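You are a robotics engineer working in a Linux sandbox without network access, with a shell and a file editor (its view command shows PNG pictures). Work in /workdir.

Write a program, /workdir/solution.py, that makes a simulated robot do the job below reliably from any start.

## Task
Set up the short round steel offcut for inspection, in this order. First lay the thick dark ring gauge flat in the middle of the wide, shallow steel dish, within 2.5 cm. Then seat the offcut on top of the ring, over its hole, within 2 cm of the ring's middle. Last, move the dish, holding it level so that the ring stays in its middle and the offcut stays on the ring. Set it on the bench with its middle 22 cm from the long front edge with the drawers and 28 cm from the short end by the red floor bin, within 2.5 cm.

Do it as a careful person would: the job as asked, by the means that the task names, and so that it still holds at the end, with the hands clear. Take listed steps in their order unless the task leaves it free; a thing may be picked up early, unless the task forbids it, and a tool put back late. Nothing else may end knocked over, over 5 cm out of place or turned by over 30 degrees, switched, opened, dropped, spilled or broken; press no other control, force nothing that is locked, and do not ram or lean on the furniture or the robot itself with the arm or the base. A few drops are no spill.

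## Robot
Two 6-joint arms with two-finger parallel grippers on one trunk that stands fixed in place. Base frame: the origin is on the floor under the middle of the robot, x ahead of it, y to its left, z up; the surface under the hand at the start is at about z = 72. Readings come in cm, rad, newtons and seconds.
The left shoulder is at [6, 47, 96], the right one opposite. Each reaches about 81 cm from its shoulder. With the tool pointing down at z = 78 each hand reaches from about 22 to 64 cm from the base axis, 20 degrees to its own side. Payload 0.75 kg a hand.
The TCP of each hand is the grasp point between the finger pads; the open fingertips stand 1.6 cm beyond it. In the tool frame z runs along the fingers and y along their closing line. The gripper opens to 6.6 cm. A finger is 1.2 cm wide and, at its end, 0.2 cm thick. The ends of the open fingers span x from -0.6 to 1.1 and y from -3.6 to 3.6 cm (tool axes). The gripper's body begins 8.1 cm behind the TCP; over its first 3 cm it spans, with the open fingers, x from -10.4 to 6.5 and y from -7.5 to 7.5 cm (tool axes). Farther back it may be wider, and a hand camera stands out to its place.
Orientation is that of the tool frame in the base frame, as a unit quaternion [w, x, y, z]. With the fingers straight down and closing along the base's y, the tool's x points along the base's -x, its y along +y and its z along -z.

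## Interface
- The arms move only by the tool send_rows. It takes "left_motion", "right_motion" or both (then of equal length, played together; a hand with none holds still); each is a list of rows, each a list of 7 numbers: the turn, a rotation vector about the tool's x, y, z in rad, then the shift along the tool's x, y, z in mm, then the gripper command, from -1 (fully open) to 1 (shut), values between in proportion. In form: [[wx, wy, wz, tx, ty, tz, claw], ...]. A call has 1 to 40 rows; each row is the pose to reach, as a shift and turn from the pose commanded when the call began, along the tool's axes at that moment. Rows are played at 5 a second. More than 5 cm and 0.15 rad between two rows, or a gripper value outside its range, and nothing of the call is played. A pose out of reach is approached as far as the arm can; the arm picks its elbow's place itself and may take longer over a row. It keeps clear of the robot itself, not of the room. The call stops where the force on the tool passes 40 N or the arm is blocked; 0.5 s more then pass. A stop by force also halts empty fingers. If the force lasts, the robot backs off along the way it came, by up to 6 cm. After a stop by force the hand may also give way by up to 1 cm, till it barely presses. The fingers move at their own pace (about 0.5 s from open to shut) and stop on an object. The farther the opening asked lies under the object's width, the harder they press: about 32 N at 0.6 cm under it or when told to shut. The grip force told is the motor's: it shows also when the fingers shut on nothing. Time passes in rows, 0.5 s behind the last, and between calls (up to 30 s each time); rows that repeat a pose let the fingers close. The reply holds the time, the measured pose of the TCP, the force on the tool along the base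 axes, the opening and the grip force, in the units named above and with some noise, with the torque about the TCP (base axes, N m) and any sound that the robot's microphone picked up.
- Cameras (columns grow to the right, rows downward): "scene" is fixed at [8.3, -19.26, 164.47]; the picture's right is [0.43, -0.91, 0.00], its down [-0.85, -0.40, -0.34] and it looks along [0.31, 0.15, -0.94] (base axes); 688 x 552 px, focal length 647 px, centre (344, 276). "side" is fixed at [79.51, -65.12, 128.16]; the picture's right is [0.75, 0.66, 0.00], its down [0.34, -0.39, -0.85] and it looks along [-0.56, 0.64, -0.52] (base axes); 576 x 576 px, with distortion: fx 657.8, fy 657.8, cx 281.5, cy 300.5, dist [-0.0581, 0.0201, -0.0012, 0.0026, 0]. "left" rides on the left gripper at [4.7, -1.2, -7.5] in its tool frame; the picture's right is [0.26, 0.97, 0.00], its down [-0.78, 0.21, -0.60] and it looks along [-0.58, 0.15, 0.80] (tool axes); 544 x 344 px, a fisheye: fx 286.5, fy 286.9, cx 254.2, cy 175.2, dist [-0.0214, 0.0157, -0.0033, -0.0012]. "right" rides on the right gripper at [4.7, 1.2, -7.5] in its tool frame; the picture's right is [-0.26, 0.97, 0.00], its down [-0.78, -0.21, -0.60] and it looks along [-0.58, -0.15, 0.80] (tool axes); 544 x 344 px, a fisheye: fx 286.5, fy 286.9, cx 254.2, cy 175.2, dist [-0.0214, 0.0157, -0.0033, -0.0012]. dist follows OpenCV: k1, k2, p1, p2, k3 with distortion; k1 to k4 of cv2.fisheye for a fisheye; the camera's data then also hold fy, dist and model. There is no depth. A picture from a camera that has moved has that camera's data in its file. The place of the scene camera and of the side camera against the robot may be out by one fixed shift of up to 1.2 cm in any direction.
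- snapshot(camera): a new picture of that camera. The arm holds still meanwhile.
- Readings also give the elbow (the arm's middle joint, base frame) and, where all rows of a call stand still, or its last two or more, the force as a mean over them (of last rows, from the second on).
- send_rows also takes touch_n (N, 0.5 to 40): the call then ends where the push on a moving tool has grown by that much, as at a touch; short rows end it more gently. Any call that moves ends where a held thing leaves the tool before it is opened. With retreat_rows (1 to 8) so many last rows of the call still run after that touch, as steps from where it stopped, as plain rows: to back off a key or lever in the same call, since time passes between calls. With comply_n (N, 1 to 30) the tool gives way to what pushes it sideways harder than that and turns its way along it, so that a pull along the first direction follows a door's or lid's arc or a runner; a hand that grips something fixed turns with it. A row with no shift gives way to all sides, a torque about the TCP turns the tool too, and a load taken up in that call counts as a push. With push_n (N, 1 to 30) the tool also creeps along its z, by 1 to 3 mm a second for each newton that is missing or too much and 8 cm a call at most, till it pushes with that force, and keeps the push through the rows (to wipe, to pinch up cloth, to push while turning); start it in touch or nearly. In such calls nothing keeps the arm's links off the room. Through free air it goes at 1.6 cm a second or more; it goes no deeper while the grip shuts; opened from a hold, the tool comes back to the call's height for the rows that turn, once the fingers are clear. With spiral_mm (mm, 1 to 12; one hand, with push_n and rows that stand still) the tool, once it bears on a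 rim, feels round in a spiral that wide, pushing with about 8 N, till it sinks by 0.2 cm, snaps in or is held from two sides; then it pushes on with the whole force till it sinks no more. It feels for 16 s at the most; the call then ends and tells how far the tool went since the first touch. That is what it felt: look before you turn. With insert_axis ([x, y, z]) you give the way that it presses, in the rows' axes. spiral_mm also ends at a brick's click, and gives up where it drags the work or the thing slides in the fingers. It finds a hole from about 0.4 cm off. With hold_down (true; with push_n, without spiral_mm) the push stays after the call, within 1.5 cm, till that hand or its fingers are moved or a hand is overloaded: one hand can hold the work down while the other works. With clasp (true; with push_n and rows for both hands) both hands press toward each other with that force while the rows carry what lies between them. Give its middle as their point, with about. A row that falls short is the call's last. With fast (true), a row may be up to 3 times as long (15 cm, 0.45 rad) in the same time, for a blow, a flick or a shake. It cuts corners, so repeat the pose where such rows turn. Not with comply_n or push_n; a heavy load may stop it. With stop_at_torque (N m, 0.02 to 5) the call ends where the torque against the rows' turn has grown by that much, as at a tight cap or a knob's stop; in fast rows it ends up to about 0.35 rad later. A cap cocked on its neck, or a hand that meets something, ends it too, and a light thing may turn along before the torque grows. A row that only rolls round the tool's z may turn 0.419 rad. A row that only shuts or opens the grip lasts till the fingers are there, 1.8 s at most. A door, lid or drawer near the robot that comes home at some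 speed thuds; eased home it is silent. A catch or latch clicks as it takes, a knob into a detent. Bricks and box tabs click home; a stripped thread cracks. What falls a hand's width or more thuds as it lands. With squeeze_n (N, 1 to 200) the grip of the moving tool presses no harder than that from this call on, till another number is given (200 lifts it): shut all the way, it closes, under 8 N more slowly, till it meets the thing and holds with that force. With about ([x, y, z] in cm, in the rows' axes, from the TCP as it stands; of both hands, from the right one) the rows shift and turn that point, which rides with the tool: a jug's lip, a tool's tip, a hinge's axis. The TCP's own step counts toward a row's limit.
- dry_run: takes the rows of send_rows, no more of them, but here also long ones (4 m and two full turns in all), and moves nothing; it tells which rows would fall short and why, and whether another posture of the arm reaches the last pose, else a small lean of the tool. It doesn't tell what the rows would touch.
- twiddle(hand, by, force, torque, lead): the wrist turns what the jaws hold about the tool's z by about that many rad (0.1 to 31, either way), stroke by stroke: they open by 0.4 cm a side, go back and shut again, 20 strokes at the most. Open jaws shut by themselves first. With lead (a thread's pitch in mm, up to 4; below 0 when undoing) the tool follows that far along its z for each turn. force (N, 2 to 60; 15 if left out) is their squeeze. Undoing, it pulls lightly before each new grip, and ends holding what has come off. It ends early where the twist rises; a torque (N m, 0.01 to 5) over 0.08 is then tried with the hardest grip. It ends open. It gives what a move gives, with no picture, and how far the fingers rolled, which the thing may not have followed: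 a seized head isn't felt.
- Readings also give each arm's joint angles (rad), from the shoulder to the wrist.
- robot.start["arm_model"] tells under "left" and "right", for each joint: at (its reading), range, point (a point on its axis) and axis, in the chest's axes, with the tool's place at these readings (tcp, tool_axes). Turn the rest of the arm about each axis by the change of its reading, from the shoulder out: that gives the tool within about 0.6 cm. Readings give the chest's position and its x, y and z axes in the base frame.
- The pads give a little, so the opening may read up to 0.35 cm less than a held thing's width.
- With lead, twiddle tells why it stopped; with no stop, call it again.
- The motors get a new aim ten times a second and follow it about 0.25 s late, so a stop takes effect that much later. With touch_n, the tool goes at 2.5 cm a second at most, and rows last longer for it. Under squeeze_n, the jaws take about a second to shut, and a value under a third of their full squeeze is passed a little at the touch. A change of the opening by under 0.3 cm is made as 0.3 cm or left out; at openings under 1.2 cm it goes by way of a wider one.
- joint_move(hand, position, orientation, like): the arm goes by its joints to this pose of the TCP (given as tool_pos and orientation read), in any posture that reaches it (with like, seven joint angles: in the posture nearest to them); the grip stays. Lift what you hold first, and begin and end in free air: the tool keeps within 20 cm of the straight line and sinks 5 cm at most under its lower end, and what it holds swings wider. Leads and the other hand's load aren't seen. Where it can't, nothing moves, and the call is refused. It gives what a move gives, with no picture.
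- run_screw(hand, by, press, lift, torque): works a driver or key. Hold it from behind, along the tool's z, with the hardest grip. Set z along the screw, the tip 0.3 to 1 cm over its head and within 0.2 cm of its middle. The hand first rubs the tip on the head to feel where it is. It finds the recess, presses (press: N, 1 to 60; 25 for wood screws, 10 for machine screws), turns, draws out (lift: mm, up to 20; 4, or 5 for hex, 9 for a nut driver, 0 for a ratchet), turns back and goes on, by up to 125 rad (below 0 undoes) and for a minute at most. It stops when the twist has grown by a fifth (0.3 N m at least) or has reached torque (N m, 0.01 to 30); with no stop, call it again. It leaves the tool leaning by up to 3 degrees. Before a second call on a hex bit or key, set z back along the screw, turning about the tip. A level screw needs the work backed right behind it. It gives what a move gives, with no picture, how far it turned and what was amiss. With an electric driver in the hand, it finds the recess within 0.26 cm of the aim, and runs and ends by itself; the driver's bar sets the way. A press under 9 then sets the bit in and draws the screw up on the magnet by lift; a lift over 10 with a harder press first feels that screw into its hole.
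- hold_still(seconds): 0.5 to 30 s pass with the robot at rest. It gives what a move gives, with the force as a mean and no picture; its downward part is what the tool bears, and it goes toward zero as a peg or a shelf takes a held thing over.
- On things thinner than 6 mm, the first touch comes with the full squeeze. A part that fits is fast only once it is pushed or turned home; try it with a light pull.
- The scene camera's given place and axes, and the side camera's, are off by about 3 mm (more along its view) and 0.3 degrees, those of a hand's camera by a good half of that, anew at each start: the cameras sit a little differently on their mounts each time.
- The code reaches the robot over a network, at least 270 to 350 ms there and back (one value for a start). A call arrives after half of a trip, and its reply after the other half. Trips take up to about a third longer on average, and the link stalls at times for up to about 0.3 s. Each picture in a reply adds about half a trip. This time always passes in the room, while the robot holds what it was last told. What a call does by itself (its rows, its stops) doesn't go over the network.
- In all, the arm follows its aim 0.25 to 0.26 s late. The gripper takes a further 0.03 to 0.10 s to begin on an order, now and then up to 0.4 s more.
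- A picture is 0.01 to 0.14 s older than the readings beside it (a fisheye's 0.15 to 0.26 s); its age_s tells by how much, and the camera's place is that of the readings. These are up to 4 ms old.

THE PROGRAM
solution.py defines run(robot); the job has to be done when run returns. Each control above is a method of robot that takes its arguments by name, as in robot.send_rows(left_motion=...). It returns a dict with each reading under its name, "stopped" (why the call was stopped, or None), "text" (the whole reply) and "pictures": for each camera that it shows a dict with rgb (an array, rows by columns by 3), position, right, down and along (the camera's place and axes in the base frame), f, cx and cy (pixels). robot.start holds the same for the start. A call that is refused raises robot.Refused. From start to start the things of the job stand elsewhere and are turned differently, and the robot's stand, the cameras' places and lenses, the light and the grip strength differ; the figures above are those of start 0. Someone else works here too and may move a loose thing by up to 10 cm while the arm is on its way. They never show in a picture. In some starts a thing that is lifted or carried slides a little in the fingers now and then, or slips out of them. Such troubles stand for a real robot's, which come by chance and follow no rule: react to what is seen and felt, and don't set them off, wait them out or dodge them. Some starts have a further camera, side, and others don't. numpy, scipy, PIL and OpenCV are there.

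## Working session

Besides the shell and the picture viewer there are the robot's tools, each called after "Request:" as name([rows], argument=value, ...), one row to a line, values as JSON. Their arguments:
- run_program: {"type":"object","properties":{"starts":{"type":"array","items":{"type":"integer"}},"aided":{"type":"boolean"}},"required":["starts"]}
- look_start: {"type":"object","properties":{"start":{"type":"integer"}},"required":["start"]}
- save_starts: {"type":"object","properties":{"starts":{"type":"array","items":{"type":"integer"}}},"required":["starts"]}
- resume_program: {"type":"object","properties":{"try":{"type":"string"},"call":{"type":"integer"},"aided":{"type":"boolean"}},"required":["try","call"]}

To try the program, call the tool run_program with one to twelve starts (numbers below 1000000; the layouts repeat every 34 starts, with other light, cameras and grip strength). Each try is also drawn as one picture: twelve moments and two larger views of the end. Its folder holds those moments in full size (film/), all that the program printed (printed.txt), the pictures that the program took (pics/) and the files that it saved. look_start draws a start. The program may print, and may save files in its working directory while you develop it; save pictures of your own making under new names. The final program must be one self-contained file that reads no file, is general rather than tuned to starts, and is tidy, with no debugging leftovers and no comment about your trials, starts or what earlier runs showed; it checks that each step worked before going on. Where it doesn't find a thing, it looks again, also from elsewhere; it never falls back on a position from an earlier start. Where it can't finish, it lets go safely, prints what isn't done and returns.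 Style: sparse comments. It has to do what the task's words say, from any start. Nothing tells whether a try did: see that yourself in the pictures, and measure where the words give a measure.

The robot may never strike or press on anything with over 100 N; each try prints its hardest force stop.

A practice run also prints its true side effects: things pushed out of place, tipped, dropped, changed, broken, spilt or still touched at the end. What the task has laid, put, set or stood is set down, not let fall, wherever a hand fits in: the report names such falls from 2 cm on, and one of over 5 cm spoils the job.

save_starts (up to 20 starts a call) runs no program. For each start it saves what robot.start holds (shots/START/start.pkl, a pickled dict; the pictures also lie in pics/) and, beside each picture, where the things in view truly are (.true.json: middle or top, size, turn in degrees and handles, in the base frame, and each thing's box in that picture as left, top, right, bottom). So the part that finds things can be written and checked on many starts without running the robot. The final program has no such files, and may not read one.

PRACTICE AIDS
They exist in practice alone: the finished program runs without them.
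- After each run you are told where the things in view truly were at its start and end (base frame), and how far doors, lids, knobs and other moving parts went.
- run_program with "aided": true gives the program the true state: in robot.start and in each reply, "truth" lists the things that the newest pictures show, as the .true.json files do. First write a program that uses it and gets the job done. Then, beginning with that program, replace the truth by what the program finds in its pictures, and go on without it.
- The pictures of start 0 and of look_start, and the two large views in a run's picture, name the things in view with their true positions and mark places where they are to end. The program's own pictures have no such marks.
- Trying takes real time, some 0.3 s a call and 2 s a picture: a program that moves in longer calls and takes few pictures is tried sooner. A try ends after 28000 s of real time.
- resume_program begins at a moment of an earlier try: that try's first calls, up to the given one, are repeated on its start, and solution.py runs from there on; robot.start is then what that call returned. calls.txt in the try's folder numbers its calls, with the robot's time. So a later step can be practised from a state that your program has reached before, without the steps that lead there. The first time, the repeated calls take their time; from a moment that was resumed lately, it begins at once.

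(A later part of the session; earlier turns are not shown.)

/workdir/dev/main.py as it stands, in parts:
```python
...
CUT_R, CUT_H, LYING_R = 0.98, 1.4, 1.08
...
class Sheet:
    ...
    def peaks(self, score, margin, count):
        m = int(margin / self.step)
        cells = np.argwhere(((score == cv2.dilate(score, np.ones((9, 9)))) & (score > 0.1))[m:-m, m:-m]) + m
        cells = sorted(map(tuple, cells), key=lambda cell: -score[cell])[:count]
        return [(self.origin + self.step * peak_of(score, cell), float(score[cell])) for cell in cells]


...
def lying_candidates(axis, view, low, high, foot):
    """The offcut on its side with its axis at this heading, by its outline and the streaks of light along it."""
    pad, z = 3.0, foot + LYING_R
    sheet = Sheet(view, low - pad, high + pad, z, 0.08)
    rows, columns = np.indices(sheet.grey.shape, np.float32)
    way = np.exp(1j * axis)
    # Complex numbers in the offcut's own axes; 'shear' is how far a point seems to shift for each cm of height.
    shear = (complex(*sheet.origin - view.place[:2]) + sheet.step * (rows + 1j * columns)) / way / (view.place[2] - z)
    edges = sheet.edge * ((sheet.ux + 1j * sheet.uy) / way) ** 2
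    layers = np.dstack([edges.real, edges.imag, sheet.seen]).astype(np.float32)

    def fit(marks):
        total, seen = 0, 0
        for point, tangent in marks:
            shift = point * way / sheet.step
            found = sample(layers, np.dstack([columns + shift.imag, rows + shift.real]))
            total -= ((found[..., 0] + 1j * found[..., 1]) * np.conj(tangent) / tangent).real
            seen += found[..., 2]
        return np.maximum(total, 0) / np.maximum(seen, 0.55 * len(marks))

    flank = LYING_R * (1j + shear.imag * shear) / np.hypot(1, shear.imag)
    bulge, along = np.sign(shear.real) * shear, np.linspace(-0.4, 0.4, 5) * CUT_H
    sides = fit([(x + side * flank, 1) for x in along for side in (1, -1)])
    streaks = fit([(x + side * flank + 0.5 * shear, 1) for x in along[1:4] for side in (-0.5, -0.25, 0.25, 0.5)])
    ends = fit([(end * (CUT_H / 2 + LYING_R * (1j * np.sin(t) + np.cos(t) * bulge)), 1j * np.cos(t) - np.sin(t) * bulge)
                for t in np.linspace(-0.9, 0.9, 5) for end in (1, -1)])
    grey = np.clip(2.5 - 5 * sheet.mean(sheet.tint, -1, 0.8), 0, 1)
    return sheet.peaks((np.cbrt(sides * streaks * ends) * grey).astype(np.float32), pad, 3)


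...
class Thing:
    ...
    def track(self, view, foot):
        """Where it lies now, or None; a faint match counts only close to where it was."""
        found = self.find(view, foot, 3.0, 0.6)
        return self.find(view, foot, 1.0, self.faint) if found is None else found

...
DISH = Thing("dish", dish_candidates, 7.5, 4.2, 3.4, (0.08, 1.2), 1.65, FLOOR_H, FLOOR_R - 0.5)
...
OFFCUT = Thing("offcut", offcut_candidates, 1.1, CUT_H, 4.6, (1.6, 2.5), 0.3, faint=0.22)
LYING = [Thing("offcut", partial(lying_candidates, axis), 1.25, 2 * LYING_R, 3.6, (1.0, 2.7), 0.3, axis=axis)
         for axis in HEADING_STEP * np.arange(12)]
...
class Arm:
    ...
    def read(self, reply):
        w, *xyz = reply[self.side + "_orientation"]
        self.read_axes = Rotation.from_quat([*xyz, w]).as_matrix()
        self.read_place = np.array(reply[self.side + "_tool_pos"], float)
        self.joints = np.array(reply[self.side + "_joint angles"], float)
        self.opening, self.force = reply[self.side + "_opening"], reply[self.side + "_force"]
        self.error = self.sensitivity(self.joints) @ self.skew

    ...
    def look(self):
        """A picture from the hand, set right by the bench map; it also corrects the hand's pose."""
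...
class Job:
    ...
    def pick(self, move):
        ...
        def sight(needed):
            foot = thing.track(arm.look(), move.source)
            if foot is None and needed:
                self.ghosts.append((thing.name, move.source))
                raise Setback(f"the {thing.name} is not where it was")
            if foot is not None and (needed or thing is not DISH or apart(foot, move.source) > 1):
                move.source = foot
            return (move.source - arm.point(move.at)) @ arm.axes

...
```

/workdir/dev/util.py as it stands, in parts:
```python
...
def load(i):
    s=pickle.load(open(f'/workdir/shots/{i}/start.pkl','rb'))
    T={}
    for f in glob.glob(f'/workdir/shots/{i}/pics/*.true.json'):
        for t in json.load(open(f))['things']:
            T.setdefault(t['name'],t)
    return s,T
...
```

```bash
cd /workdir/dev; sed -n 580,830p main.py; cat tail.py exp_d.py
```

```text
            if not tries or (way < within and swing < 0.02 + 0.04 * within):
                return
            count = int(max((way + swing * np.linalg.norm(at)) / pace, swing / min(0.085, 0.06 * pace))) + 1
            path = []
            for share in np.arange(1, min(count, 36) + 1) / count:
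                axes = orientation(begin + share * (angles - begin))
                path.append((start + share * (place - start) - axes @ at, axes))
            self.follow(path)
            tries -= count <= 36
            DEBUG and print('  go', self.side, np.round(place, 1), np.round(np.degrees(angles)), 'miss', np.round(self.point(at) - place, 2), np.round(np.degrees(self.angles - angles), 1))

    def fingers(self, opening):
        self.claw = 1 - 2 * opening / FULL_OPENING
        self.play([[0, 0, 0, 0, 0, 0, self.claw]] * 3)

    def touch_down(self, force):
        self.play([[0, 0, 0, 0, 0, 0, self.claw]] * 6, push_n=force, insert_axis=(-UP @ self.axes).tolist())

    def back_off(self, z, pace=2.6):
        """Draws back along the fingers till the hand is that high."""
        along = self.axes[:, 2]
        if self.point()[2] < z - 1:
            self.go(self.point() + along * (z - self.point()[2]) / along[2], pace=pace, tries=1)

    def travel(self, place, angles, at=TCP):
        """Goes to a pose by way of a safe height."""
        tcp = np.array(place) - orientation(angles) @ at
        if apart(tcp, self.point()) > 3 or abs(angles[0] - self.angles[0]) > 0.3:
            self.back_off(TRAVEL_Z)
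            self.go([*tcp[:2], max(tcp[2], TRAVEL_Z)], angles, tries=1)
        self.go(place, angles, at, within=1.2)

    def park(self):
        place = self.shoulder + (30, np.sign(self.shoulder[1]) * 14, 0)
        if np.linalg.norm(self.point() - place) > 5:
            self.travel(place, (self.bearing(place), 0, 0))

    def inspect(self, place):
        """A picture of this place on the bench from above, or None if the hand can't get there."""
        at = np.array([-4.2, 0.0, 17.0])
        poses = [(self.bearing(place) + swing, lean, 0) for swing in np.radians(range(-90, 91, 30)) for lean in (-0.2, 0, 0.2, 0.4)]
        costs = [self.strain(place, angles, at) + 5 * (angles[1] + 0.2) ** 2 for angles in poses]
        if np.isinf(min(costs)):
            return None
        self.travel(place, poses[np.argmin(costs)], at)
        return self.look()

    def look(self):
        """A picture from the hand, set right by the bench map; it also corrects the hand's pose."""
        view = View(self.robot.snapshot(camera=self.side)["pictures"][self.side])
        for sign in (1, -1):
            finger = (FINGER + (0, self.opening / 2, 0)) * (1, sign, 1)
            view = view.without(self.read_place + finger @ self.read_axes.T)
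        A = self.sensitivity(self.joints)
        doubt = A @ self.doubt @ A.T + np.diag(np.repeat([0.005, 0.1], 3) ** 2)
        near, far = np.repeat([0.015, 0.3], 3), np.repeat([0.05, 1.0], 3)
        for spread in (near, far)[0 if (np.diag(doubt) < near ** 2).all() else 1:]:
            error = self.bench.locate(view, self.read_place, self.error, spread)
            self.sure = error is not None
            if self.sure:
                DEBUG and print('    news', np.round(np.degrees((error - self.error)[:3]), 1), np.round((error - self.error)[3:], 2))
                gain = self.doubt @ A.T @ np.linalg.inv(doubt)
                self.skew = self.skew + gain @ (error - self.error)
                self.doubt = self.doubt - gain @ A @ self.doubt
                self.error = A @ self.skew
                break
        view = view.moved(self.error, self.read_place)
        DEBUG and HOOK(self, view)
        return view


class Balance:
    """Follows how the dish turns in the pinch, by where the hand's camera sees the ring in it."""

    PIVOT = np.array([0.0, 0.0, 1.3])

    def __init__(self, arm, view, at, ring_top):
        disc = np.mgrid[-3.2:3.2:0.2, -3.2:3.2:0.2, :1].reshape(3, -1).T
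        points = ring_top + disc[np.linalg.norm(disc, axis=1) < 3.2]
        pattern = self.detail(view, points[None])[0]
        self.arm, self.at, self.pattern = arm, at, pattern[pattern != 0]
        self.points = (points[pattern != 0] - arm.point(self.PIVOT)) @ arm.axes

    @staticmethod
    def detail(view, points):
        return sample(view.free * np.tanh((blur(view.grey, 1.0) - blur(view.grey, 4.0)) / 0.1), view.project(points))

    def measure(self):
        """The droop and the dish's foot in tool axes; None if the ring isn't recognised."""
        view = self.arm.look()
        spins = np.moveaxis(np.radians(np.mgrid[-20:21, :1, -15:16]), 0, -1)[:, 0]
        points = self.points @ turn(spins.reshape(-1, 3)).transpose(0, 2, 1)
        seen = self.detail(view, self.arm.point(self.PIVOT + points))
        fit = seen @ self.pattern / (np.linalg.norm(seen, axis=1) * np.linalg.norm(self.pattern) + 1e-6)
        spin = spins.reshape(-1, 3)[fit.argmax()]
        DEBUG and print('    droop', np.degrees(spin).round(), round(float(fit.max()), 2), len(self.pattern), self.arm.opening)
        return (spin[0], self.PIVOT + turn(spin) @ (self.at - self.PIVOT)) if fit.max() > 0.35 else None


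# The job

@dataclass
class Move:
    """One hand's trip with a thing; 'at' is the middle of the thing's foot in tool axes."""
    arm: Arm
    thing: Thing
    source: np.ndarray
    target: np.ndarray
    at: np.ndarray
    take: tuple
    put: tuple
    cost: float


class Job:
    def __init__(self, robot):
        self.robot, self.bench = robot, BenchMap()
        self.arms = [Arm(robot, side, self.bench) for side in ("left", "right")]
        self.goal, self.clutter, self.handled, self.seated = None, None, False, False
        self.places, self.kinds, self.ghosts = {}, {}, []

    def overview(self):
        for arm in self.arms:
            arm.park()
        scene = View(self.robot.snapshot(camera="scene")["pictures"]["scene"])
        self.bench.add(scene)
        return scene

    def measure_edge(self, poses, *where):
        """A bench edge on which two pictures of the left hand agree."""
        arm, edges = self.arms[0], []
        for place, heading in poses:
            arm.travel(place, (heading, 0, 0))
            view = arm.look()
            if not arm.sure:
                continue
            self.bench.add(view)
            edge = find_edge(view, *where)
            if edge is None:
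                continue
            for other in edges:
                if abs((edge[0] - other[0]) @ edge[1]) < 0.7:
                    return np.mean([edge, other], axis=0)
            edges.append(edge)
        raise Setback("an edge of the bench can't be made out")

    def find_goal(self):
        self.overview()
        end = self.measure_edge((((34, 8, 94), -0.2), ((38, 16, 92), 1.2), ((42, 20, 90), 1.4), ((36, 18, 94), -0.2)),
                                (28.0, 22.0), (56.0, 56.0), 1, -1)
        front = self.measure_edge((((42, 14, 89), -3.0), ((45, 18, 90), -2.9), ((42, 10, 88), -3.2), ((46, 22, 88), -2.6)),
                                  (8.0, -4.0), (34.0, 28.0), 0, 1)
        goal = np.linalg.solve([front[1], end[1]], [front[0] @ front[1] + FROM_FRONT, end[0] @ end[1] + FROM_END])
        DEBUG and print(" goal", goal)
        self.goal = np.r_[goal, BENCH_Z]

    def can_lie(self, thing, foot):
        """Whether the thing would be on or beside each of those that belong under it."""
        for holder in takewhile(lambda other: other.name != thing.name, STACK):
            base = self.places.get(holder.name)
            if base is not None:
                on_it = apart(foot, base) < holder.room and foot[2] > base[2] + 1
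                beside = apart(foot, base) > holder.room + thing.radius - 0.8
                if not (on_it or beside):
                    return False
        return True

    def sightings_on(self, holder, thing, view):
        if holder.name not in self.places:
            return []
        seat = self.places[holder.name] + holder.seat * UP
        return [(foot, score) for foot, score in thing.sightings(view, seat, holder.room) if apart(foot, seat) < holder.room]

    def spot(self, view, middle, reach):
        """Notes what the view shows of the things not found yet."""
        # The dish's floor, seen through the ring's hole, looks much like a seated offcut.
        ways = [[(DISH, None, 0.4)],
                [(RING, None, 0.5), (BEDDED_RING, DISH, 0.5)],
                [(OFFCUT, None, 0.5), (OFFCUT, DISH, 0.5), (OFFCUT, RING, 0.45 if self.seated else 0.65)]]
        if view.fisheye and self.handled:
            ways.append([(kind, holder, 0.6) for kind in LYING for holder in (None, DISH)])
        for options in ways:
            name, best = options[0][0].name, 0
            if name in self.places and self.can_lie(self.kinds[name], self.places[name]):
                continue
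            self.places.pop(name, None)
            for kind, holder, least in options:
                for foot, score in self.sightings_on(holder, kind, view) if holder else kind.sightings(view, middle, reach):
                    ghost = not view.fisheye and any(other == name and apart(foot, place) < 1 for other, place in self.ghosts)
                    if score - least > best and self.can_lie(kind, foot) and not ghost:
                        self.places[name], self.kinds[name], best = foot, kind, score - least

    def survey(self):
        """Finds the three things, with the hands' cameras where the scene camera doesn't show them."""
        scene = self.overview()
        last, self.places = self.places, {}
        self.spot(scene, np.r_[(BENCH_LOW + BENCH_HIGH) / 2, BENCH_Z], (BENCH_HIGH - BENCH_LOW) / 2)
        aims = [place[:2] for name, place in last.items() if name not in self.places]
        aims += [self.places["dish"][:2]] if last and "dish" in self.places else []
        aims += [(x, y) for y in (-18, -34, -50, -64, -2, 14, 28) for x in (34, 52)]
        for aim in aims:
            if len(self.places) == 3:
                break
            aim = np.r_[aim, BENCH_Z]
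            arm, other = sorted(self.arms, key=lambda arm: apart(arm.shoulder, aim))
            other.park()
            view = arm.inspect(aim)
            if view is not None:
                if arm.sure:
                    self.bench.add(view)
                self.spot(view, aim, 13)
        for thing in STACK:
            if thing.name not in self.places:
                raise Missing(f"the {thing.name} can't be found")
            scene = scene.without(thing.outline(self.places[thing.name]))
        self.clutter = find_clutter(scene)
        DEBUG and print(' survey', {t: np.round(p, 1).tolist() for t, p in self.places.items()})

    def obstacles(self, thing):
        """The ground plan of all that might be in the way of this thing."""
        mine, points = self.places[thing.name], [self.clutter]
        for other in STACK:
            foot = self.places[other.name]
            on_it = apart(foot, mine) < thing.radius and foot[2] >= mine[2]
            if not on_it and foot[2] + other.height > mine[2] + 0.5:
                points.append(other.outline(foot)[:, :2])
        return cKDTree(np.concatenate(points))

    @staticmethod
    def crowding(obstacles, thing, a, b):
        return max(thing.radius + 1.5 - obstacles.query(np.linspace(a[:2], b[:2], 20))[0].min(), 0)

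    @staticmethod
    def plan(arm, thing, source, target, obstacles, tipping=False):
        """The easiest way for this arm to take a thing from one place to another; its cost may be infinite."""
        if thing is DISH:
            grips = [((0, 0), side) for side in (WALL_SLOPE, -WALL_SLOPE)]
        elif tipping:
            grips = [(TIP_LEANS, 0), (TIP_LEANS[::-1], 0)]
        else:
            grips = [((lean, lean), 0) for lean in np.radians(range(-30, 21, 5))]
        moves = []
        for leans, side in grips:
            wall, droop = np.sign(side) * WALL_R, np.sign(side) * MOST_DROOP
            depth = thing.tips + 0.5 + 0.3 * abs(np.sin(leans[0]))
            at = (0, 0, 1.1) + (0, wall, -depth) @ orientation((0, leans[0], side))
            fingers = np.array([(0, s * (thing.gap / 2 + out), z) for s in (1, -1) for out, z in ((0.3, 1.6), (2, -2))]) - at
            options = []
            for foot, lean, taking in zip((source, target), leans, (True, False)):
                headings = HEADING_STEP * (np.rint(arm.bearing(foot) / HEADING_STEP) + np.arange(-8, 9))
                if taking and tipping:  # across its round side


import pickle as _pk, traceback as _tb
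_LOG = []
_run = run
class _Rec:
    def __init__(s, r):
        s.r = r; s.start = r.start if 'arm_model' in r.start else {**_pk.load(open('/workdir/shots/7/start.pkl', 'rb')), **r.start}
        s.Refused = r.Refused; s.n = 0; s.T = {}; s.tilt = 0; s.bench = None; s.note(s.start)
    def note(s, o):
        T = {t['name'].split()[-1]: (t['centre'], t.get('tilt')) for t in o.get('truth', []) if t['name'].split()[-1] in ('gauge', 'dish', 'offcut')}
        for t in o.get('truth', []):
            if 'bench top' in t['name']: s.bench = t.get('top') or t.get('centre')
        new = {k: v for k, v in T.items() if s.T.get(k) != v}
        s.T.update(T)
        if 'dish' in T: s.tilt = max(s.tilt, T['dish'][1])
        return new
    def __getattr__(s, name):
        def call(**kw):
            o = getattr(s.r, name)(**kw); s.n += 1
            _LOG.append((name, kw, o))
            if name == 'send_rows':
                ex = [l for l in o['text'].split('\n') if not l.startswith(('left_', 'right_', 'chest', 'clock', 'stops so far')) and 'joints allow' not in l]
                if ex or o['stopped']: print('  !! call', s.n, o['stopped'], ex)
            if name == 'snapshot': print('  [%d %s]' % (s.n, kw['camera']), s.note(o) or '')
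            return o
        return call
def HOOK(arm, view):
    _LOG.append(('look', dict(side=arm.side, error=arm.error.copy(), place=arm.read_place, axes=arm.read_axes, opening=arm.opening, sure=arm.sure), None))
DEBUG = 1
def run(robot):
    import sys, io
    out = sys.stdout; sys.stdout = open('dbg.txt', 'w')
    _LOG.append(('start', {}, robot.start)); R = _Rec(robot)
    try: globals().get('experiment', _run)(R)
    except Exception: _tb.print_exc(file=sys.stdout); _tb.print_exc(limit=-1, file=out)
    try:
        T = R.T; d = lambda a, b: round(apart(a, b), 1)
        print('RESULT ring', d(T['gauge'][0], T['dish'][0]), 'offcut', d(T['gauge'][0], T['offcut'][0]), 'tilt', T['offcut'][1], 'goal', d(T['dish'][0], (R.bench[0] - 13, R.bench[1] + 72)), 'most dish tilt', R.tilt)
    except Exception as e: print('no result', repr(e))
    sys.stdout.close(); sys.stdout = out
    _pk.dump(_LOG, open('log.pkl', 'wb'))
    for l in open('dbg.txt'):
        if not l.startswith((' ', 'plan', 'route')): print(l.rstrip()[:160])

def experiment(R):
    import zlib
    seed = zlib.crc32(R.start['pictures']['scene']['rgb'].tobytes()); rnd = np.random.default_rng(seed)
    aim, calls = Job.aim, []
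    def aim2(self, move, holder):
        target = aim(self, move, holder)
        if holder is BEDDED_RING:
            calls.append(1)
            if len(calls) == 1:
                a = rnd.uniform(0, 6.28); print('mis-seat', round(np.degrees(a)))
                target = np.r_[self.places['ring'][:2] + 2.95 * np.array([np.cos(a), np.sin(a)]), target[2]]
                move.arm.go(target + 0.8 * UP, None, move.at, pace=0.8, within=0.15)
        return target
    Job.aim = aim2
    if TRUTH_FED:
        note, jobs, init = R.note, [], Job.__init__
        def note2(o):
            for t in o.get('truth', []):
                if t['name'].endswith('offcut'): R.cut = t
            return note(o)
        R.note = note2
        def init2(self, r): init(self, r); jobs.append(self)
        Job.__init__ = init2
        def cands(axis, view, low, high, foot):
            t = R.cut; job = jobs[0]
            if t['tilt'] < 60 or abs(np.sin(axis - np.radians(t['yaw'] + 90))) > np.sin(np.radians(7.6)) or abs(t['centre'][2] - 1 - foot) > 0.6: return []
            if 'ring' in job.places: R.shift = job.places['ring'][:2] - R.T['gauge'][0][:2]
            xy = np.array(t['centre'][:2]) + R.shift
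            return [(xy, 0.9)] if (xy > low).all() and (xy < high).all() else []
        LYING[:] = [replace(k, candidates=partial(cands, k.axis)) for k in LYING]
    adv = Job.advance
    def advance(self):
        if self.goal is None: self.overview(); self.goal = np.array([40.0, 9, 72])
        if len(calls) > 1: return False
        return adv(self)
    Job.advance = advance
    _run(R)
TRUTH_FED = True
```

```bash
cd /workdir/dev; cat lydata.py lyeval.py; cat build.py; ls /workdir/runs | tail -30
```

```text
import sys,off,numpy as np,main as M,pickle,re,os
out=pickle.load(open('/tmp/ly.pkl','rb')) if os.path.exists('/tmp/ly.pkl') else {}
for run in sys.argv[1:]:
    T={}; shift=None
    for n,cam,v,t,info in off.views(run):
        T.update(t)
        if len([k for k in T if k in('gauge','dish','offcut')])<3: continue
        g=np.array(T['gauge']['centre'])
        if cam=='scene' and abs(g[2]-74.6)<0.1:
            r=M.BEDDED_RING.find(v,np.r_[g[:2],73.45],3,0.4)
            if r is not None: shift=r[:2]-g[:2]
        o=T['offcut']; c=np.array(o['centre'])
        if cam=='scene' or shift is None or not 85<o['tilt']<95 or min(abs(c[2]-73.1),abs(c[2]-74.5))>0.15 or 1<info['opening']<2.7 or info['opening']<0.8: continue
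        foot=np.r_[c[:2]+shift,72 if c[2]<74 else 73.45]; px=v.project(foot+M.UP)
        if not(15<px[0]<530 and 15<px[1]<330) or M.apart(v.place,foot)/(v.place[2]-foot[2])>1.3: continue
        d=np.array(T['dish']['centre'])
        out[run,n]=(v,foot,(o['yaw']+90)%180,np.r_[d[:2]+shift,72],np.r_[g[:2]+shift,73.45])
pickle.dump(out,open('/tmp/ly.pkl','wb')); print(len(out))
import pickle,numpy as np,main as M,cv2,sys
from multiprocessing import Pool
from PIL import Image
D=pickle.load(open('/tmp/ly.pkl','rb'))
def one(key):
    v,foot,axis,dish,ring=D[key]
    job=M.Job.__new__(M.Job); job.places={'dish':dish,'ring':ring}
    R=[]
    for kind in M.LYING:
        for f,c in kind.sightings(v,np.r_[foot[:2],72],13)+job.sightings_on(M.DISH,kind,v):
            if job.can_lie(kind,f) and M.apart(f,ring)>2.6: R.append((c,round(np.degrees(kind.axis)),f))
    R.sort(key=lambda r:-r[0])
    true=[r for r in R if M.apart(r[2],foot)<1.2 and r[2][2]==foot[2]][:1]; false=[r for r in R if not(M.apart(r[2],foot)<1.2 and r[2][2]==foot[2])][:1]
    txt=f"{key[0][4:]}:{key[1]} z{foot[2]:.0f} d{np.linalg.norm(v.place-foot):.0f} t{M.apart(v.place,foot)/(v.place[2]-foot[2]):.1f} "+' '.join(f'{c:.2f} da{(a-axis+90)%180-90:.0f} {np.round(f[:2]-foot[:2],1)}' for c,a,f in true)+' | '+' '.join(f'{c:.2f} z{f[2]:.0f} r{M.apart(f,dish):.1f} o{M.apart(f,foot):.1f}' for c,a,f in false)
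    def crop(p,label):
        px=v.project(p+M.UP); h=2.5*v.lens['f']/np.linalg.norm(p-v.place); g=np.linspace(-h,h,120)
        im=cv2.remap(v.rgb,(px[0]+g[None]+0*g[:,None]).astype('f4'),(px[1]+g[:,None]+0*g[None]).astype('f4'),cv2.INTER_CUBIC).clip(0,255).astype('u1'); cv2.putText(im,label,(2,11),0,0.4,(255,255,0),1); return im
    return txt,np.vstack([crop(foot,f'{key[0][9:]}:{key[1]} '+(f'{true[0][0]:.2f}' if true else '-')),crop(false[0][2],f'{false[0][0]:.2f}') if false else np.zeros((120,120,3),'u1')])
with Pool(2) as p: out=p.map(one,list(D))
for t,_ in out: print(t)
ims=[i for _,i in out]
while len(ims)%12: ims.append(0*ims[0])
Image.fromarray(np.vstack([np.hstack(ims[i:i+12]) for i in range(0,len(ims),12)])).save('/tmp/ly.png')
lines=[l for l in open('/workdir/dev/main.py') if 'DEBUG' not in l]
open('/workdir/solution.py','w').write(''.join(lines).rstrip()+'\n')
019_start1
020_start1
020_start16
020_start29
020_start31
021_start1
021_start16
021_start31
021_start5
022_start1
022_start31
022_start35
022_start39
022_start40
022_start45
022_start50
022_start52
022_start61
022_start65
023_start100
023_start107
024_start41
024_start46
024_start54
024_start59
025_start41
025_start46
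025_start56
025_start63
025_start66
```

```bash
cd /workdir/dev; cp main.py main_v6a.py; time python3 lyeval.py
```

```text
start59:68 z73 d16 t0.3 0.68 da10 [ 0.1 -0.2] | 0.56 z73 r3.7 o2.7
start59:73 z73 d25 t0.2 0.68 da-5 [ 0.1 -0.1] | 0.40 z72 r7.7 o11.2
start59:76 z73 d20 t0.2 0.72 da-5 [0.2 0. ] | 0.56 z72 r7.9 o8.6
start59:79 z73 d13 t0.3 0.55 da-5 [ 0.2 -0. ] | 0.44 z73 r3.1 o1.3
start59:81 z73 d11 t0.4 0.48 da10 [0.9 0. ] | 0.51 z73 r5.6 o2.4
start59:97 z72 d17 t0.2 0.83 da0 [0.3 0.2] | 0.35 z72 r32.8 o9.5
start59:102 z72 d25 t0.2 0.78 da0 [0.3 0.2] | 0.43 z72 r26.5 o1.8
start59:105 z72 d20 t0.7 0.67 da0 [0.4 0.3] | 0.35 z72 r24.0 o1.2
start59:108 z72 d13 t0.8 0.60 da0 [0.5 0.3] | 0.40 z72 r23.4 o1.9
start59:111 z72 d11 t1.0 0.52 da15 [-0.9 -0.4] | 0.61 z72 r24.3 o1.3
start41:81 z73 d16 t0.3 0.77 da-6 [0.1 0.1] | 0.58 z72 r7.7 o8.2
start41:86 z73 d24 t0.2 0.68 da-6 [-0.1  0.1] | 0.47 z73 r5.3 o4.5
start41:89 z73 d20 t0.2 0.75 da-6 [-0.  -0.1] | 0.48 z73 r3.4 o1.4
start41:92 z73 d13 t0.3 0.64 da-6 [-0.1  0.4] | 0.50 z73 r3.6 o2.1
start41:95 z73 d16 t0.2 0.82 da-6 [0. 0.] | 0.49 z72 r7.0 o6.1
start41:100 z73 d24 t0.1 0.74 da-6 [-0.   0.1] | 0.49 z73 r4.8 o4.9
start41:103 z73 d20 t0.2 0.73 da-6 [ 0.1 -0. ] | 0.45 z73 r3.3 o2.0
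start41:106 z73 d13 t0.3 0.56 da-6 [ 0.2 -0. ] | 0.49 z73 r3.3 o1.5
start41:108 z73 d11 t0.4 0.54 da-6 [0.1 0.8] | 0.56 z73 r5.4 o4.6
start41:122 z72 d17 t0.3 0.84 da-3 [0.  0.1] | 0.52 z72 r29.4 o14.2
start41:128 z72 d26 t0.2 0.79 da-3 [0.  0.1] | 0.47 z72 r29.5 o14.3
start41:130 z72 d20 t0.7 0.70 da-3 [0.1 0.1] | 0.57 z72 r29.2 o14.0
start41:133 z72 d13 t0.9 0.62 da-3 [0.4 0.1] | 0.46 z72 r26.3 o10.6
start41:136 z72 d11 t1.0 0.50 da-3 [0.5 0.2] | 0.48 z72 r15.2 o1.9
start46:71 z73 d16 t0.3 0.70 da14 [-0.3  0.1] | 0.52 z73 r4.4 o3.4
start46:76 z73 d25 t0.2 0.77 da-1 [0.1 0. ] | 0.39 z72 r7.6 o10.7
start46:79 z73 d20 t0.3 0.54 da-1 [0.1 0.1] | 0.47 z72 r7.4 o9.0
start46:81 z73 d13 t0.4 0.60 da-1 [ 0.3 -0. ] | 0.54 z72 r7.8 o6.8
start46:83 z73 d11 t0.5 0.54 da-1 [0.2 0.1] | 0.54 z73 r5.4 o2.1
start46:97 z72 d17 t0.3 0.83 da0 [0.1 0.2] | 0.38 z72 r32.3 o12.1
start46:102 z72 d26 t0.2 0.84 da0 [-0.   0.1] | 0.50 z73 r4.6 o26.0
start46:105 z72 d20 t0.6 0.70 da0 [0.1 0.2] | 0.70 z72 r23.0 o13.6
start46:108 z72 d13 t0.9 0.62 da0 [0.2 0.3] | 0.40 z72 r28.9 o1.8
start46:111 z72 d10 t1.0 0.48 da0 [0.3 0.4] | 0.50 z72 r29.0 o1.8
start31:105 z73 d23 t1.3 0.52 da7 [0.1 0.6] | 0.57 z72 r7.6 o2.6
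start31:110 z73 d25 t0.2 0.78 da7 [-0.   0.1] | 0.49 z73 r3.6 o1.4
start31:111 z73 d25 t0.2 0.77 da7 [-0.   0.1] | 0.46 z73 r3.8 o1.2
start31:113 z73 d32 t0.9 0.62 da7 [-0.  -0.1] | 0.52 z72 r10.2 o8.5
start31:117 z73 d28 t0.5  | 0.50 z72 r7.9 o12.6
start31:121 z73 d29 t0.6  | 0.56 z72 r7.8 o3.5
start31:145 z73 d25 t0.3 0.43 da7 [-0.   0.2] | 0.34 z72 r7.3 o9.8
start31:147 z73 d33 t0.9 0.51 da-8 [-0. -0.] | 0.59 z72 r8.8 o10.2
start31:151 z73 d28 t0.5  | 0.51 z72 r7.7 o12.5
start31:155 z73 d29 t0.6  | 0.46 z73 r4.9 o5.2
start31:186 z73 d26 t0.9 0.62 da7 [0.1 0.4] | 0.66 z72 r6.8 o1.8
start31:189 z73 d20 t1.2 0.58 da-8 [0.2 0.7] | 0.58 z72 r7.8 o2.8
start31:218 z73 d24 t1.2 0.44 da3 [0.2 0.9] | 0.51 z72 r8.0 o3.1
start31:226 z73 d25 t0.5 0.65 da3 [-0.1  0.1] | 0.41 z72 r8.0 o3.7
start31:247 z73 d35 t1.1 0.50 da-12 [0.4 0.3] | 0.57 z72 r7.2 o2.2
start31:249 z73 d31 t1.1 0.38 da63 [-0.2 -0.6] | 0.53 z72 r8.2 o10.2
start31:253 z73 d28 t0.6 0.68 da3 [-0.1  0.2] | 0.48 z73 r4.4 o6.9
start31:255 z73 d23 t0.5 0.70 da3 [-0. -0.] | 0.54 z73 r5.6 o2.7
start31:257 z73 d34 t1.0 0.45 da18 [ 0.1 -0.3] | 0.62 z72 r8.5 o7.3
start31:259 z73 d30 t0.8 0.56 da3 [ 0.  -0.3] | 0.49 z73 r5.1 o2.2
real	1m11.799s
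user	1m54.198s
sys	0m23.550s
```

```bash
cd /workdir/dev; python3 - <<'E'
s=open('main.py').read()
s=s.replace("""    return sheet.peaks((np.cbrt(sides * streaks * ends) * grey).astype(np.float32), pad, 3)
""","""    steep = np.clip(1.25 - 0.5 * np.abs(shear), 0, 1)
    return sheet.peaks((np.cbrt(sides * streaks * ends) * grey * steep).astype(np.float32), pad, 3)
""")
s=s.replace("1.25, 2 * LYING_R, 3.6, (1.0, 2.7), 0.3, axis=axis)","1.25, 2 * LYING_R, 3.6, (1.0, 2.7), 0.3, faint=0.45, axis=axis)")
s=s.replace("""            foot = thing.track(arm.look(), move.source)
            if foot is None and needed:
""","""            view = arm.look()
            misleading = thing.axis is not None and view.place[2] < move.source[2] + 14
            foot = move.source if misleading else thing.track(view, move.source)
            if foot is None and needed:
""")
s=s.replace("ways.append([(kind, holder, 0.6) for kind in LYING for holder in (None, DISH)])","ways.append([(kind, holder, 0.62) for kind in LYING for holder in (None, DISH)])")
open('main.py','w').write(s)
E
python3 - <<'E'
import pickle,sys
sys.path.insert(0,'/workdir/dev')
import main as M
D=pickle.load(open('/tmp/ly.pkl','rb'))
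for k,(v,f,a,d,r) in list(D.items())[:34]: print(k[0][4:],k[1],round(v.place[2]-f[2],1),end=' | ')
E
python3 lyeval.py | awk '{print}' | cut -c1-90
```

```text
start59 68 15.1 | start59 73 24.6 | start59 76 19.3 | start59 79 12.4 | start59 81 9.9 | start59 97 16.6 | start59 102 25.1 | start59 105 16.6 | start59 108 9.9 | start59 111 7.4 | start41 81 15.2 | start41 86 23.9 | start41 89 19.4 | start41 92 12.5 | start41 95 15.3 | start41 100 24.1 | start41 103 19.4 | start41 106 12.5 | start41 108 9.8 | start41 122 16.4 | start41 128 25.5 | start41 130 16.9 | start41 133 9.8 | start41 136 7.5 | start46 71 14.9 | start46 76 24.4 | start46 79 19.3 | start46 81 12.1 | start46 83 9.5 | start46 97 16.2 | start46 102 25.4 | start46 105 16.6 | start46 108 9.7 | start46 111 7.5 | start59:68 z73 d16 t0.3 0.68 da10 [ 0.1 -0.2] | 0.55 z73 r3.7 o2.7
start59:73 z73 d25 t0.2 0.68 da-5 [ 0.1 -0.1] | 0.40 z72 r7.7 o11.2
start59:76 z73 d20 t0.2 0.72 da-5 [0.2 0. ] | 0.54 z72 r7.9 o8.6
start59:79 z73 d13 t0.3 0.55 da-5 [ 0.2 -0. ] | 0.44 z73 r3.1 o1.3
start59:81 z73 d11 t0.4 0.47 da10 [0.9 0. ] | 0.51 z73 r5.6 o2.4
start59:97 z72 d17 t0.2 0.83 da0 [0.3 0.2] | 0.33 z72 r32.8 o9.5
start59:102 z72 d25 t0.2 0.78 da0 [0.3 0.2] | 0.43 z72 r26.5 o1.8
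start59:105 z72 d20 t0.7 0.59 da0 [0.4 0.3] | 0.33 z72 r24.0 o1.2
start59:108 z72 d13 t0.8 0.45 da0 [0.5 0.3] | 0.35 z72 r23.4 o1.9
start59:111 z72 d11 t1.0 0.38 da15 [-0.9 -0.4] | 0.46 z72 r24.3 o1.3
start41:81 z73 d16 t0.3 0.77 da-6 [0.1 0.1] | 0.54 z72 r7.7 o8.2
start41:86 z73 d24 t0.2 0.68 da-6 [-0.1  0.1] | 0.47 z73 r5.3 o4.5
start41:89 z73 d20 t0.2 0.75 da-6 [-0.  -0.1] | 0.48 z73 r3.4 o1.4
start41:92 z73 d13 t0.3 0.64 da-6 [-0.1  0.4] | 0.50 z73 r3.6 o2.1
start41:95 z73 d16 t0.2 0.82 da-6 [0. 0.] | 0.48 z72 r7.0 o6.1
start41:100 z73 d24 t0.1 0.74 da-6 [-0.   0.1] | 0.49 z73 r4.8 o4.9
start41:103 z73 d20 t0.2 0.73 da-6 [ 0.1 -0. ] | 0.45 z73 r3.3 o2.0
start41:106 z73 d13 t0.3 0.56 da-6 [ 0.2 -0. ] | 0.49 z73 r3.3 o1.5
start41:108 z73 d11 t0.4 0.54 da-6 [0.1 0.8] | 0.55 z73 r5.4 o4.6
start41:122 z72 d17 t0.3 0.84 da-3 [0.  0.1] | 0.36 z72 r27.2 o11.2
start41:128 z72 d26 t0.2 0.79 da-3 [0.  0.1] | 0.41 z72 r29.5 o14.3
start41:130 z72 d20 t0.7 0.62 da-3 [0.1 0.1] | 0.37 z72 r15.9 o1.2
start41:133 z72 d13 t0.9 0.46 da-3 [0.4 0.1] | 0.37 z72 r15.4 o1.5
start41:136 z72 d11 t1.0 0.32 da87 [-0.7 -0.6] | 0.40 z72 r15.2 o1.9
start46:71 z73 d16 t0.3 0.70 da14 [-0.3  0.1] | 0.49 z73 r4.4 o3.4
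start46:76 z73 d25 t0.2 0.77 da-1 [0.1 0. ] | 0.39 z72 r7.6 o10.7
start46:79 z73 d20 t0.3 0.54 da-1 [0.1 0.1] | 0.46 z72 r7.4 o9.0
start46:81 z73 d13 t0.4 0.60 da-1 [ 0.3 -0. ] | 0.50 z73 r5.2 o3.1
start46:83 z73 d11 t0.5 0.52 da-1 [0.2 0.1] | 0.54 z73 r5.4 o2.1
start46:97 z72 d17 t0.3 0.83 da0 [0.1 0.2] | 0.26 z72 r32.3 o12.1
start46:102 z72 d26 t0.2 0.84 da0 [-0.   0.1] | 0.36 z73 r4.5 o24.7
start46:105 z72 d20 t0.6 0.63 da0 [0.1 0.2] | 0.42 z72 r28.9 o1.4
start46:108 z72 d13 t0.9 0.45 da0 [0.2 0.3] | 0.35 z72 r28.9 o1.8
start46:111 z72 d10 t1.0 0.36 da45 [-1.  -0.4] | 0.41 z72 r29.0 o1.8
start31:105 z73 d23 t1.3  | 0.41 z73 r5.2 o9.7
start31:110 z73 d25 t0.2 0.78 da7 [-0.   0.1] | 0.49 z73 r3.6 o1.4
start31:111 z73 d25 t0.2 0.77 da7 [-0.   0.1] | 0.46 z73 r3.8 o1.2
start31:113 z73 d32 t0.9 0.48 da7 [-0.  -0.1] | 0.47 z72 r10.2 o8.5
start31:117 z73 d28 t0.5  | 0.42 z72 r6.5 o1.5
start31:121 z73 d29 t0.6  | 0.51 z72 r7.8 o3.5
start31:145 z73 d25 t0.3 0.43 da7 [-0.   0.2] | 0.34 z72 r7.3 o9.8
start31:147 z73 d33 t0.9 0.39 da-8 [-0. -0.] | 0.43 z72 r10.2 o8.5
start31:151 z73 d28 t0.5  | 0.47 z73 r5.6 o5.5
start31:155 z73 d29 t0.6  | 0.46 z73 r4.9 o5.2
start31:186 z73 d26 t0.9 0.48 da7 [0.1 0.4] | 0.51 z72 r6.8 o1.8
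start31:189 z73 d20 t1.2 0.33 da-8 [0.1 0.7] | 0.41 z72 r7.5 o11.3
start31:218 z73 d24 t1.2  | 0.40 z73 r5.3 o10.3
start31:226 z73 d25 t0.5 0.64 da3 [-0.1  0.1] | 0.40 z73 r3.3 o4.3
start31:247 z73 d35 t1.1  | 0.47 z73 r4.8 o9.8
start31:249 z73 d31 t1.1 0.27 da63 [-0.2 -0.6] | 0.35 z72 r7.2 o11.3
start31:253 z73 d28 t0.6 0.63 da3 [-0.1  0.2] | 0.43 z73 r4.4 o6.9
start31:255 z73 d23 t0.5 0.69 da3 [-0. -0.] | 0.54 z73 r5.6 o2.7
start31:257 z73 d34 t1.0 0.34 da18 [ 0.1 -0.3] | 0.39 z72 r8.5 o7.3
start31:259 z73 d30 t0.8 0.45 da3 [ 0.  -0.3] | 0.42 z73 r5.1 o2.2
```

```bash
cd /workdir/dev; sed -i 's/(kind, holder, 0.62) for kind in LYING/(kind, holder, 0.6) for kind in LYING/' main.py; sed -i 's/^TRUTH_FED = True/TRUTH_FED = False/' exp_d.py; cat main.py tail.py exp_d.py > ../solution.py
```

```text
(no output)
```

Request:
run_program(starts=[41,46,59,56], aided=true)

```text
start 41: the program ran to its end; ended at 284 s after 152 calls; force stops 0; side effects: none; picture: runs/026_start41/film.png
truly, at the start (base frame, cm): thread ring gauge middle [37.7, -13.9, 73.2], turned -179.0 degrees; steel parts dish middle [29.8, -31.5, 74.1], turned 163.0 degrees; steel offcut middle [30.2, -16.8, 72.7], turned -12.0 degrees; bolt middle [49.0, -9.8, 72.9], turned 180.0 degrees; bronze drive nut middle [65.0, -2.0, 74.0], turned -160.0 degrees; outfeed switch middle [61.6, -34.0, 79.7], turned to 0.0 degrees (shut 0.0, open 60.0); green start button middle [61.6, -41.0, 79.1], slid to -0.0 (shut 0.0, open 0.4); infeed switch middle [61.6, -27.0, 79.7], turned to 0.0 degrees (shut 0.0, open 60.0); bronze drive nut middle [66.0, 7.0, 74.0], turned -140.0 degrees; bronze drive nut middle [66.0, -10.0, 74.0], turned 180.0 degrees; black stop button middle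 [61.6, -47.5, 79.1], slid to -0.0 (shut 0.0, open 0.4); blue reset button middle [61.6, -54.0, 79.1], slid to -0.0 (shut 0.0, open 0.4)
truly, at the end (base frame, cm): thread ring gauge middle [30.0, -30.6, 74.6], turned 145.0 degrees; steel parts dish middle [29.8, -31.5, 74.1], turned 163.0 degrees; steel offcut middle [30.2, -31.6, 76.5], turned -71.0 degrees; black stop button middle [61.6, -47.5, 79.1], slid to -0.0 (shut 0.0, open 0.4); green start button middle [61.6, -41.0, 79.1], slid to -0.0 (shut 0.0, open 0.4); outfeed switch middle [61.6, -34.0, 79.7], turned to 0.0 degrees (shut 0.0, open 60.0); grey jog pusher button middle [71.5, -47.5, 79.1], slid to -0.0 (shut 0.0, open 0.4); gauge jaw middle [73.0, -76.0, 76.1], slid to 0.0 (shut 0.0, open 10.0); white jog dies button middle [71.5, -41.0, 79.1], slid to -0.0 (shut 0.0, open 0.4)
truly, parts that move: outfeed switch turns from 0 (shut) to 60 (open) degrees: 0 at the start, 0 to 0 on the way, 0 at the end; green start button slides from 0 (shut) to 4 (open) mm: -0 at the start, -0 to -0 on the way, -0 at the end; infeed switch turns from 0 (shut) to 60 (open) degrees: 0 at the start, 0 to 0 on the way, 0 at the end; black stop button slides from 0 (shut) to 4 (open) mm: -0 at the start, -0 to -0 on the way, -0 at the end; blue reset button slides from 0 (shut) to 4 (open) mm: -0 at the start, -0 to -0 on the way, -0 at the end; red emergency stop slides from 0 (shut) to 6 (open) mm: 0 at the start, 0 to 0 on the way, 0 at the end; yellow zero button slides from 0 (shut) to 4 (open) mm: -0 at the start, -0 to -0 on the way, -0 at the end; grey jog pusher button slides from 0 (shut) to 4 (open) mm: -0 at the start, -0 to -0 on the way, -0 at the end
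mis-seat 208
Not done: move the dish to its place.
RESULT ring 0.9 offcut 1.0 tilt 0 goal 43.9 most dish tilt 0

start 46: the program ran to its end; ended at 306 s after 162 calls; force stops 0; side effects: none; picture: runs/026_start46/film.png
truly, at the start (base frame, cm): thread ring gauge middle [35.2, -30.2, 73.2], turned -90.0 degrees; steel parts dish middle [42.8, -44.7, 74.1], turned -61.0 degrees; steel offcut middle [40.2, -24.7, 72.7], turned 23.0 degrees; steel bench top top [49.0, -65.0, 72.0], turned -180.0 degrees; bolt middle [49.0, -22.2, 72.9], turned 180.0 degrees; outfeed switch middle [61.6, -39.0, 79.7], turned to 0.0 degrees (shut 0.0, open 60.0); infeed switch middle [61.6, -32.0, 79.7], turned to 0.0 degrees (shut 0.0, open 60.0); green start button middle [61.6, -46.0, 79.1], slid to -0.0 (shut 0.0, open 0.4); black stop button middle [61.6, -52.5, 79.1], slid to -0.0 (shut 0.0, open 0.4); bronze drive nut middle [65.0, -7.0, 74.0], turned -160.0 degrees; blue reset button middle [61.6, -59.0, 79.1], slid to -0.0 (shut 0.0, open 0.4); bronze drive nut middle [66.0, 2.0, 74.0], turned -140.0 degrees; bronze drive nut middle [66.0, -15.0, 74.0], turned 180.0 degrees
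truly, at the end (base frame, cm): thread ring gauge middle [43.1, -44.7, 74.6], turned -143.0 degrees; steel parts dish middle [42.8, -44.7, 74.1], turned -61.0 degrees; steel offcut middle [43.3, -45.3, 76.5], turned -63.0 degrees; steel bench top top [49.0, -65.0, 72.0], turned -180.0 degrees; blue reset button middle [61.6, -59.0, 79.1], slid to -0.0 (shut 0.0, open 0.4); red emergency stop middle [63.0, -66.3, 80.9], slid to 0.0 (shut 0.0, open 0.6); black stop button middle [61.6, -52.5, 79.1], slid to -0.0 (shut 0.0, open 0.4); green start button middle [61.6, -46.0, 79.1], slid to -0.0 (shut 0.0, open 0.4); outfeed switch middle [61.6, -39.0, 79.7], turned to 0.0 degrees (shut 0.0, open 60.0); yellow zero button middle [71.5, -59.0, 79.1], slid to -0.0 (shut 0.0, open 0.4); infeed switch middle [61.6, -32.0, 79.7], turned to 0.0 degrees (shut 0.0, open 60.0)
truly, parts that move: outfeed switch turns from 0 (shut) to 60 (open) degrees: 0 at the start, 0 to 0 on the way, 0 at the end; infeed switch turns from 0 (shut) to 60 (open) degrees: 0 at the start, 0 to 0 on the way, 0 at the end; green start button slides from 0 (shut) to 4 (open) mm: -0 at the start, -0 to -0 on the way, -0 at the end; black stop button slides from 0 (shut) to 4 (open) mm: -0 at the start, -0 to -0 on the way, -0 at the end; blue reset button slides from 0 (shut) to 4 (open) mm: -0 at the start, -0 to -0 on the way, -0 at the end; red emergency stop slides from 0 (shut) to 6 (open) mm: 0 at the start, 0 to 0 on the way, 0 at the end; yellow zero button slides from 0 (shut) to 4 (open) mm: -0 at the start, -0 to -0 on the way, -0 at the end; grey jog pusher button slides from 0 (shut) to 4 (open) mm: -0 at the start, -0 to -0 on the way, -0 at the end
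mis-seat 226
Setback: the offcut is not where it was.
Not done: move the dish to its place.
RESULT ring 0.3 offcut 0.6 tilt 0 goal 52.1 most dish tilt 0

start 59: the program ran to its end; ended at 296 s after 158 calls; force stops 0; side effects: none; picture: runs/026_start59/film.png
truly, at the start (base frame, cm): thread ring gauge middle [41.8, -13.0, 73.2], turned -109.0 degrees; steel parts dish middle [29.8, -41.9, 74.1], turned 141.0 degrees; steel offcut middle [31.2, -10.5, 72.7], turned 153.0 degrees; steel bench top top [54.0, -55.0, 72.0], turned -180.0 degrees; bolt middle [54.0, -11.7, 72.9], turned 180.0 degrees; green start button middle [66.6, -36.0, 79.1], slid to -0.0 (shut 0.0, open 0.4); outfeed switch middle [66.6, -29.0, 79.7], turned to 0.0 degrees (shut 0.0, open 60.0); black stop button middle [66.6, -42.5, 79.1], slid to -0.0 (shut 0.0, open 0.4); left bench drawer middle [37.5, -5.0, 60.3], slid to 0.0 (shut 0.0, open 38.0)
truly, at the end (base frame, cm): thread ring gauge middle [29.7, -41.7, 74.6], turned -116.0 degrees; steel parts dish middle [29.8, -41.9, 74.1], turned 141.0 degrees; steel offcut middle [29.4, -42.4, 76.5], turned 68.0 degrees; steel bench top top [54.0, -55.0, 72.0], turned -180.0 degrees; red emergency stop middle [68.0, -56.3, 80.9], slid to 0.0 (shut 0.0, open 0.6); blue reset button middle [66.6, -49.0, 79.1], slid to -0.0 (shut 0.0, open 0.4); black stop button middle [66.6, -42.5, 79.1], slid to -0.0 (shut 0.0, open 0.4); green start button middle [66.6, -36.0, 79.1], slid to -0.0 (shut 0.0, open 0.4)
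truly, parts that move: green start button slides from 0 (shut) to 4 (open) mm: -0 at the start, -0 to -0 on the way, -0 at the end; outfeed switch turns from 0 (shut) to 60 (open) degrees: 0 at the start, 0 to 0 on the way, 0 at the end; black stop button slides from 0 (shut) to 4 (open) mm: -0 at the start, -0 to -0 on the way, -0 at the end; left bench drawer slides from 0 (shut) to 380 (open) mm: 0 at the start, 0 to 0 on the way, 0 at the end; red emergency stop slides from 0 (shut) to 6 (open) mm: 0 at the start, 0 to 0 on the way, 0 at the end; blue reset button slides from 0 (shut) to 4 (open) mm: -0 at the start, -0 to -0 on the way, -0 at the end; infeed switch turns from 0 (shut) to 60 (open) degrees: 0 at the start, 0 to 0 on the way, 0 at the end; coolant pump switch turns from 0 (shut) to 60 (open) degrees: 60 at the start, 60 to 60 on the way, 60 at the end
mis-seat 267
Not done: move the dish to its place.
RESULT ring 0.2 offcut 0.8 tilt 0 goal 60.0 most dish tilt 0

start 56: the program ran to its end; ended at 296 s after 153 calls; force stops 0; side effects: none; picture: runs/026_start56/film.png
truly, at the start (base frame, cm): thread ring gauge middle [55.1, -18.8, 73.2], turned 109.0 degrees; steel parts dish middle [44.6, -33.8, 74.1], turned -104.0 degrees; steel offcut middle [45.8, -18.8, 72.7], turned 133.0 degrees; bolt middle [59.0, -8.2, 72.9], turned 180.0 degrees; infeed switch middle [71.6, -27.0, 79.7], turned to 0.0 degrees (shut 0.0, open 60.0); left bench drawer middle [42.5, -10.0, 60.3], slid to 0.0 (shut 0.0, open 38.0); outfeed switch middle [71.6, -34.0, 79.7], turned to 0.0 degrees (shut 0.0, open 60.0); green start button middle [71.6, -41.0, 79.1], slid to -0.0 (shut 0.0, open 0.4); black stop button middle [71.6, -47.5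, 79.1], slid to -0.0 (shut 0.0, open 0.4)
truly, at the end (base frame, cm): thread ring gauge middle [45.2, -33.6, 74.6], turned 92.0 degrees; steel parts dish middle [44.6, -33.8, 74.1], turned -104.0 degrees; steel offcut middle [45.0, -34.4, 76.5], turned -167.0 degrees; blue reset button middle [71.6, -54.0, 79.1], slid to -0.0 (shut 0.0, open 0.4); black stop button middle [71.6, -47.5, 79.1], slid to -0.0 (shut 0.0, open 0.4); green start button middle [71.6, -41.0, 79.1], slid to -0.0 (shut 0.0, open 0.4)
truly, parts that move: infeed switch turns from 0 (shut) to 60 (open) degrees: 0 at the start, 0 to 0 on the way, 0 at the end; left bench drawer slides from 0 (shut) to 380 (open) mm: 0 at the start, 0 to 0 on the way, 0 at the end; outfeed switch turns from 0 (shut) to 60 (open) degrees: 0 at the start, 0 to 0 on the way, 0 at the end; green start button slides from 0 (shut) to 4 (open) mm: -0 at the start, -0 to -0 on the way, -0 at the end; black stop button slides from 0 (shut) to 4 (open) mm: -0 at the start, -0 to -0 on the way, -0 at the end; red emergency stop slides from 0 (shut) to 6 (open) mm: 0 at the start, 0 to 0 on the way, 0 at the end; blue reset button slides from 0 (shut) to 4 (open) mm: -0 at the start, -0 to -0 on the way, -0 at the end; coolant pump switch turns from 0 (shut) to 60 (open) degrees: 60 at the start, 60 to 60 on the way, 60 at the end
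mis-seat 174
Not done: move the dish to its place.
RESULT ring 0.6 offcut 0.8 tilt 0 goal 45.8 most dish tilt 0
```

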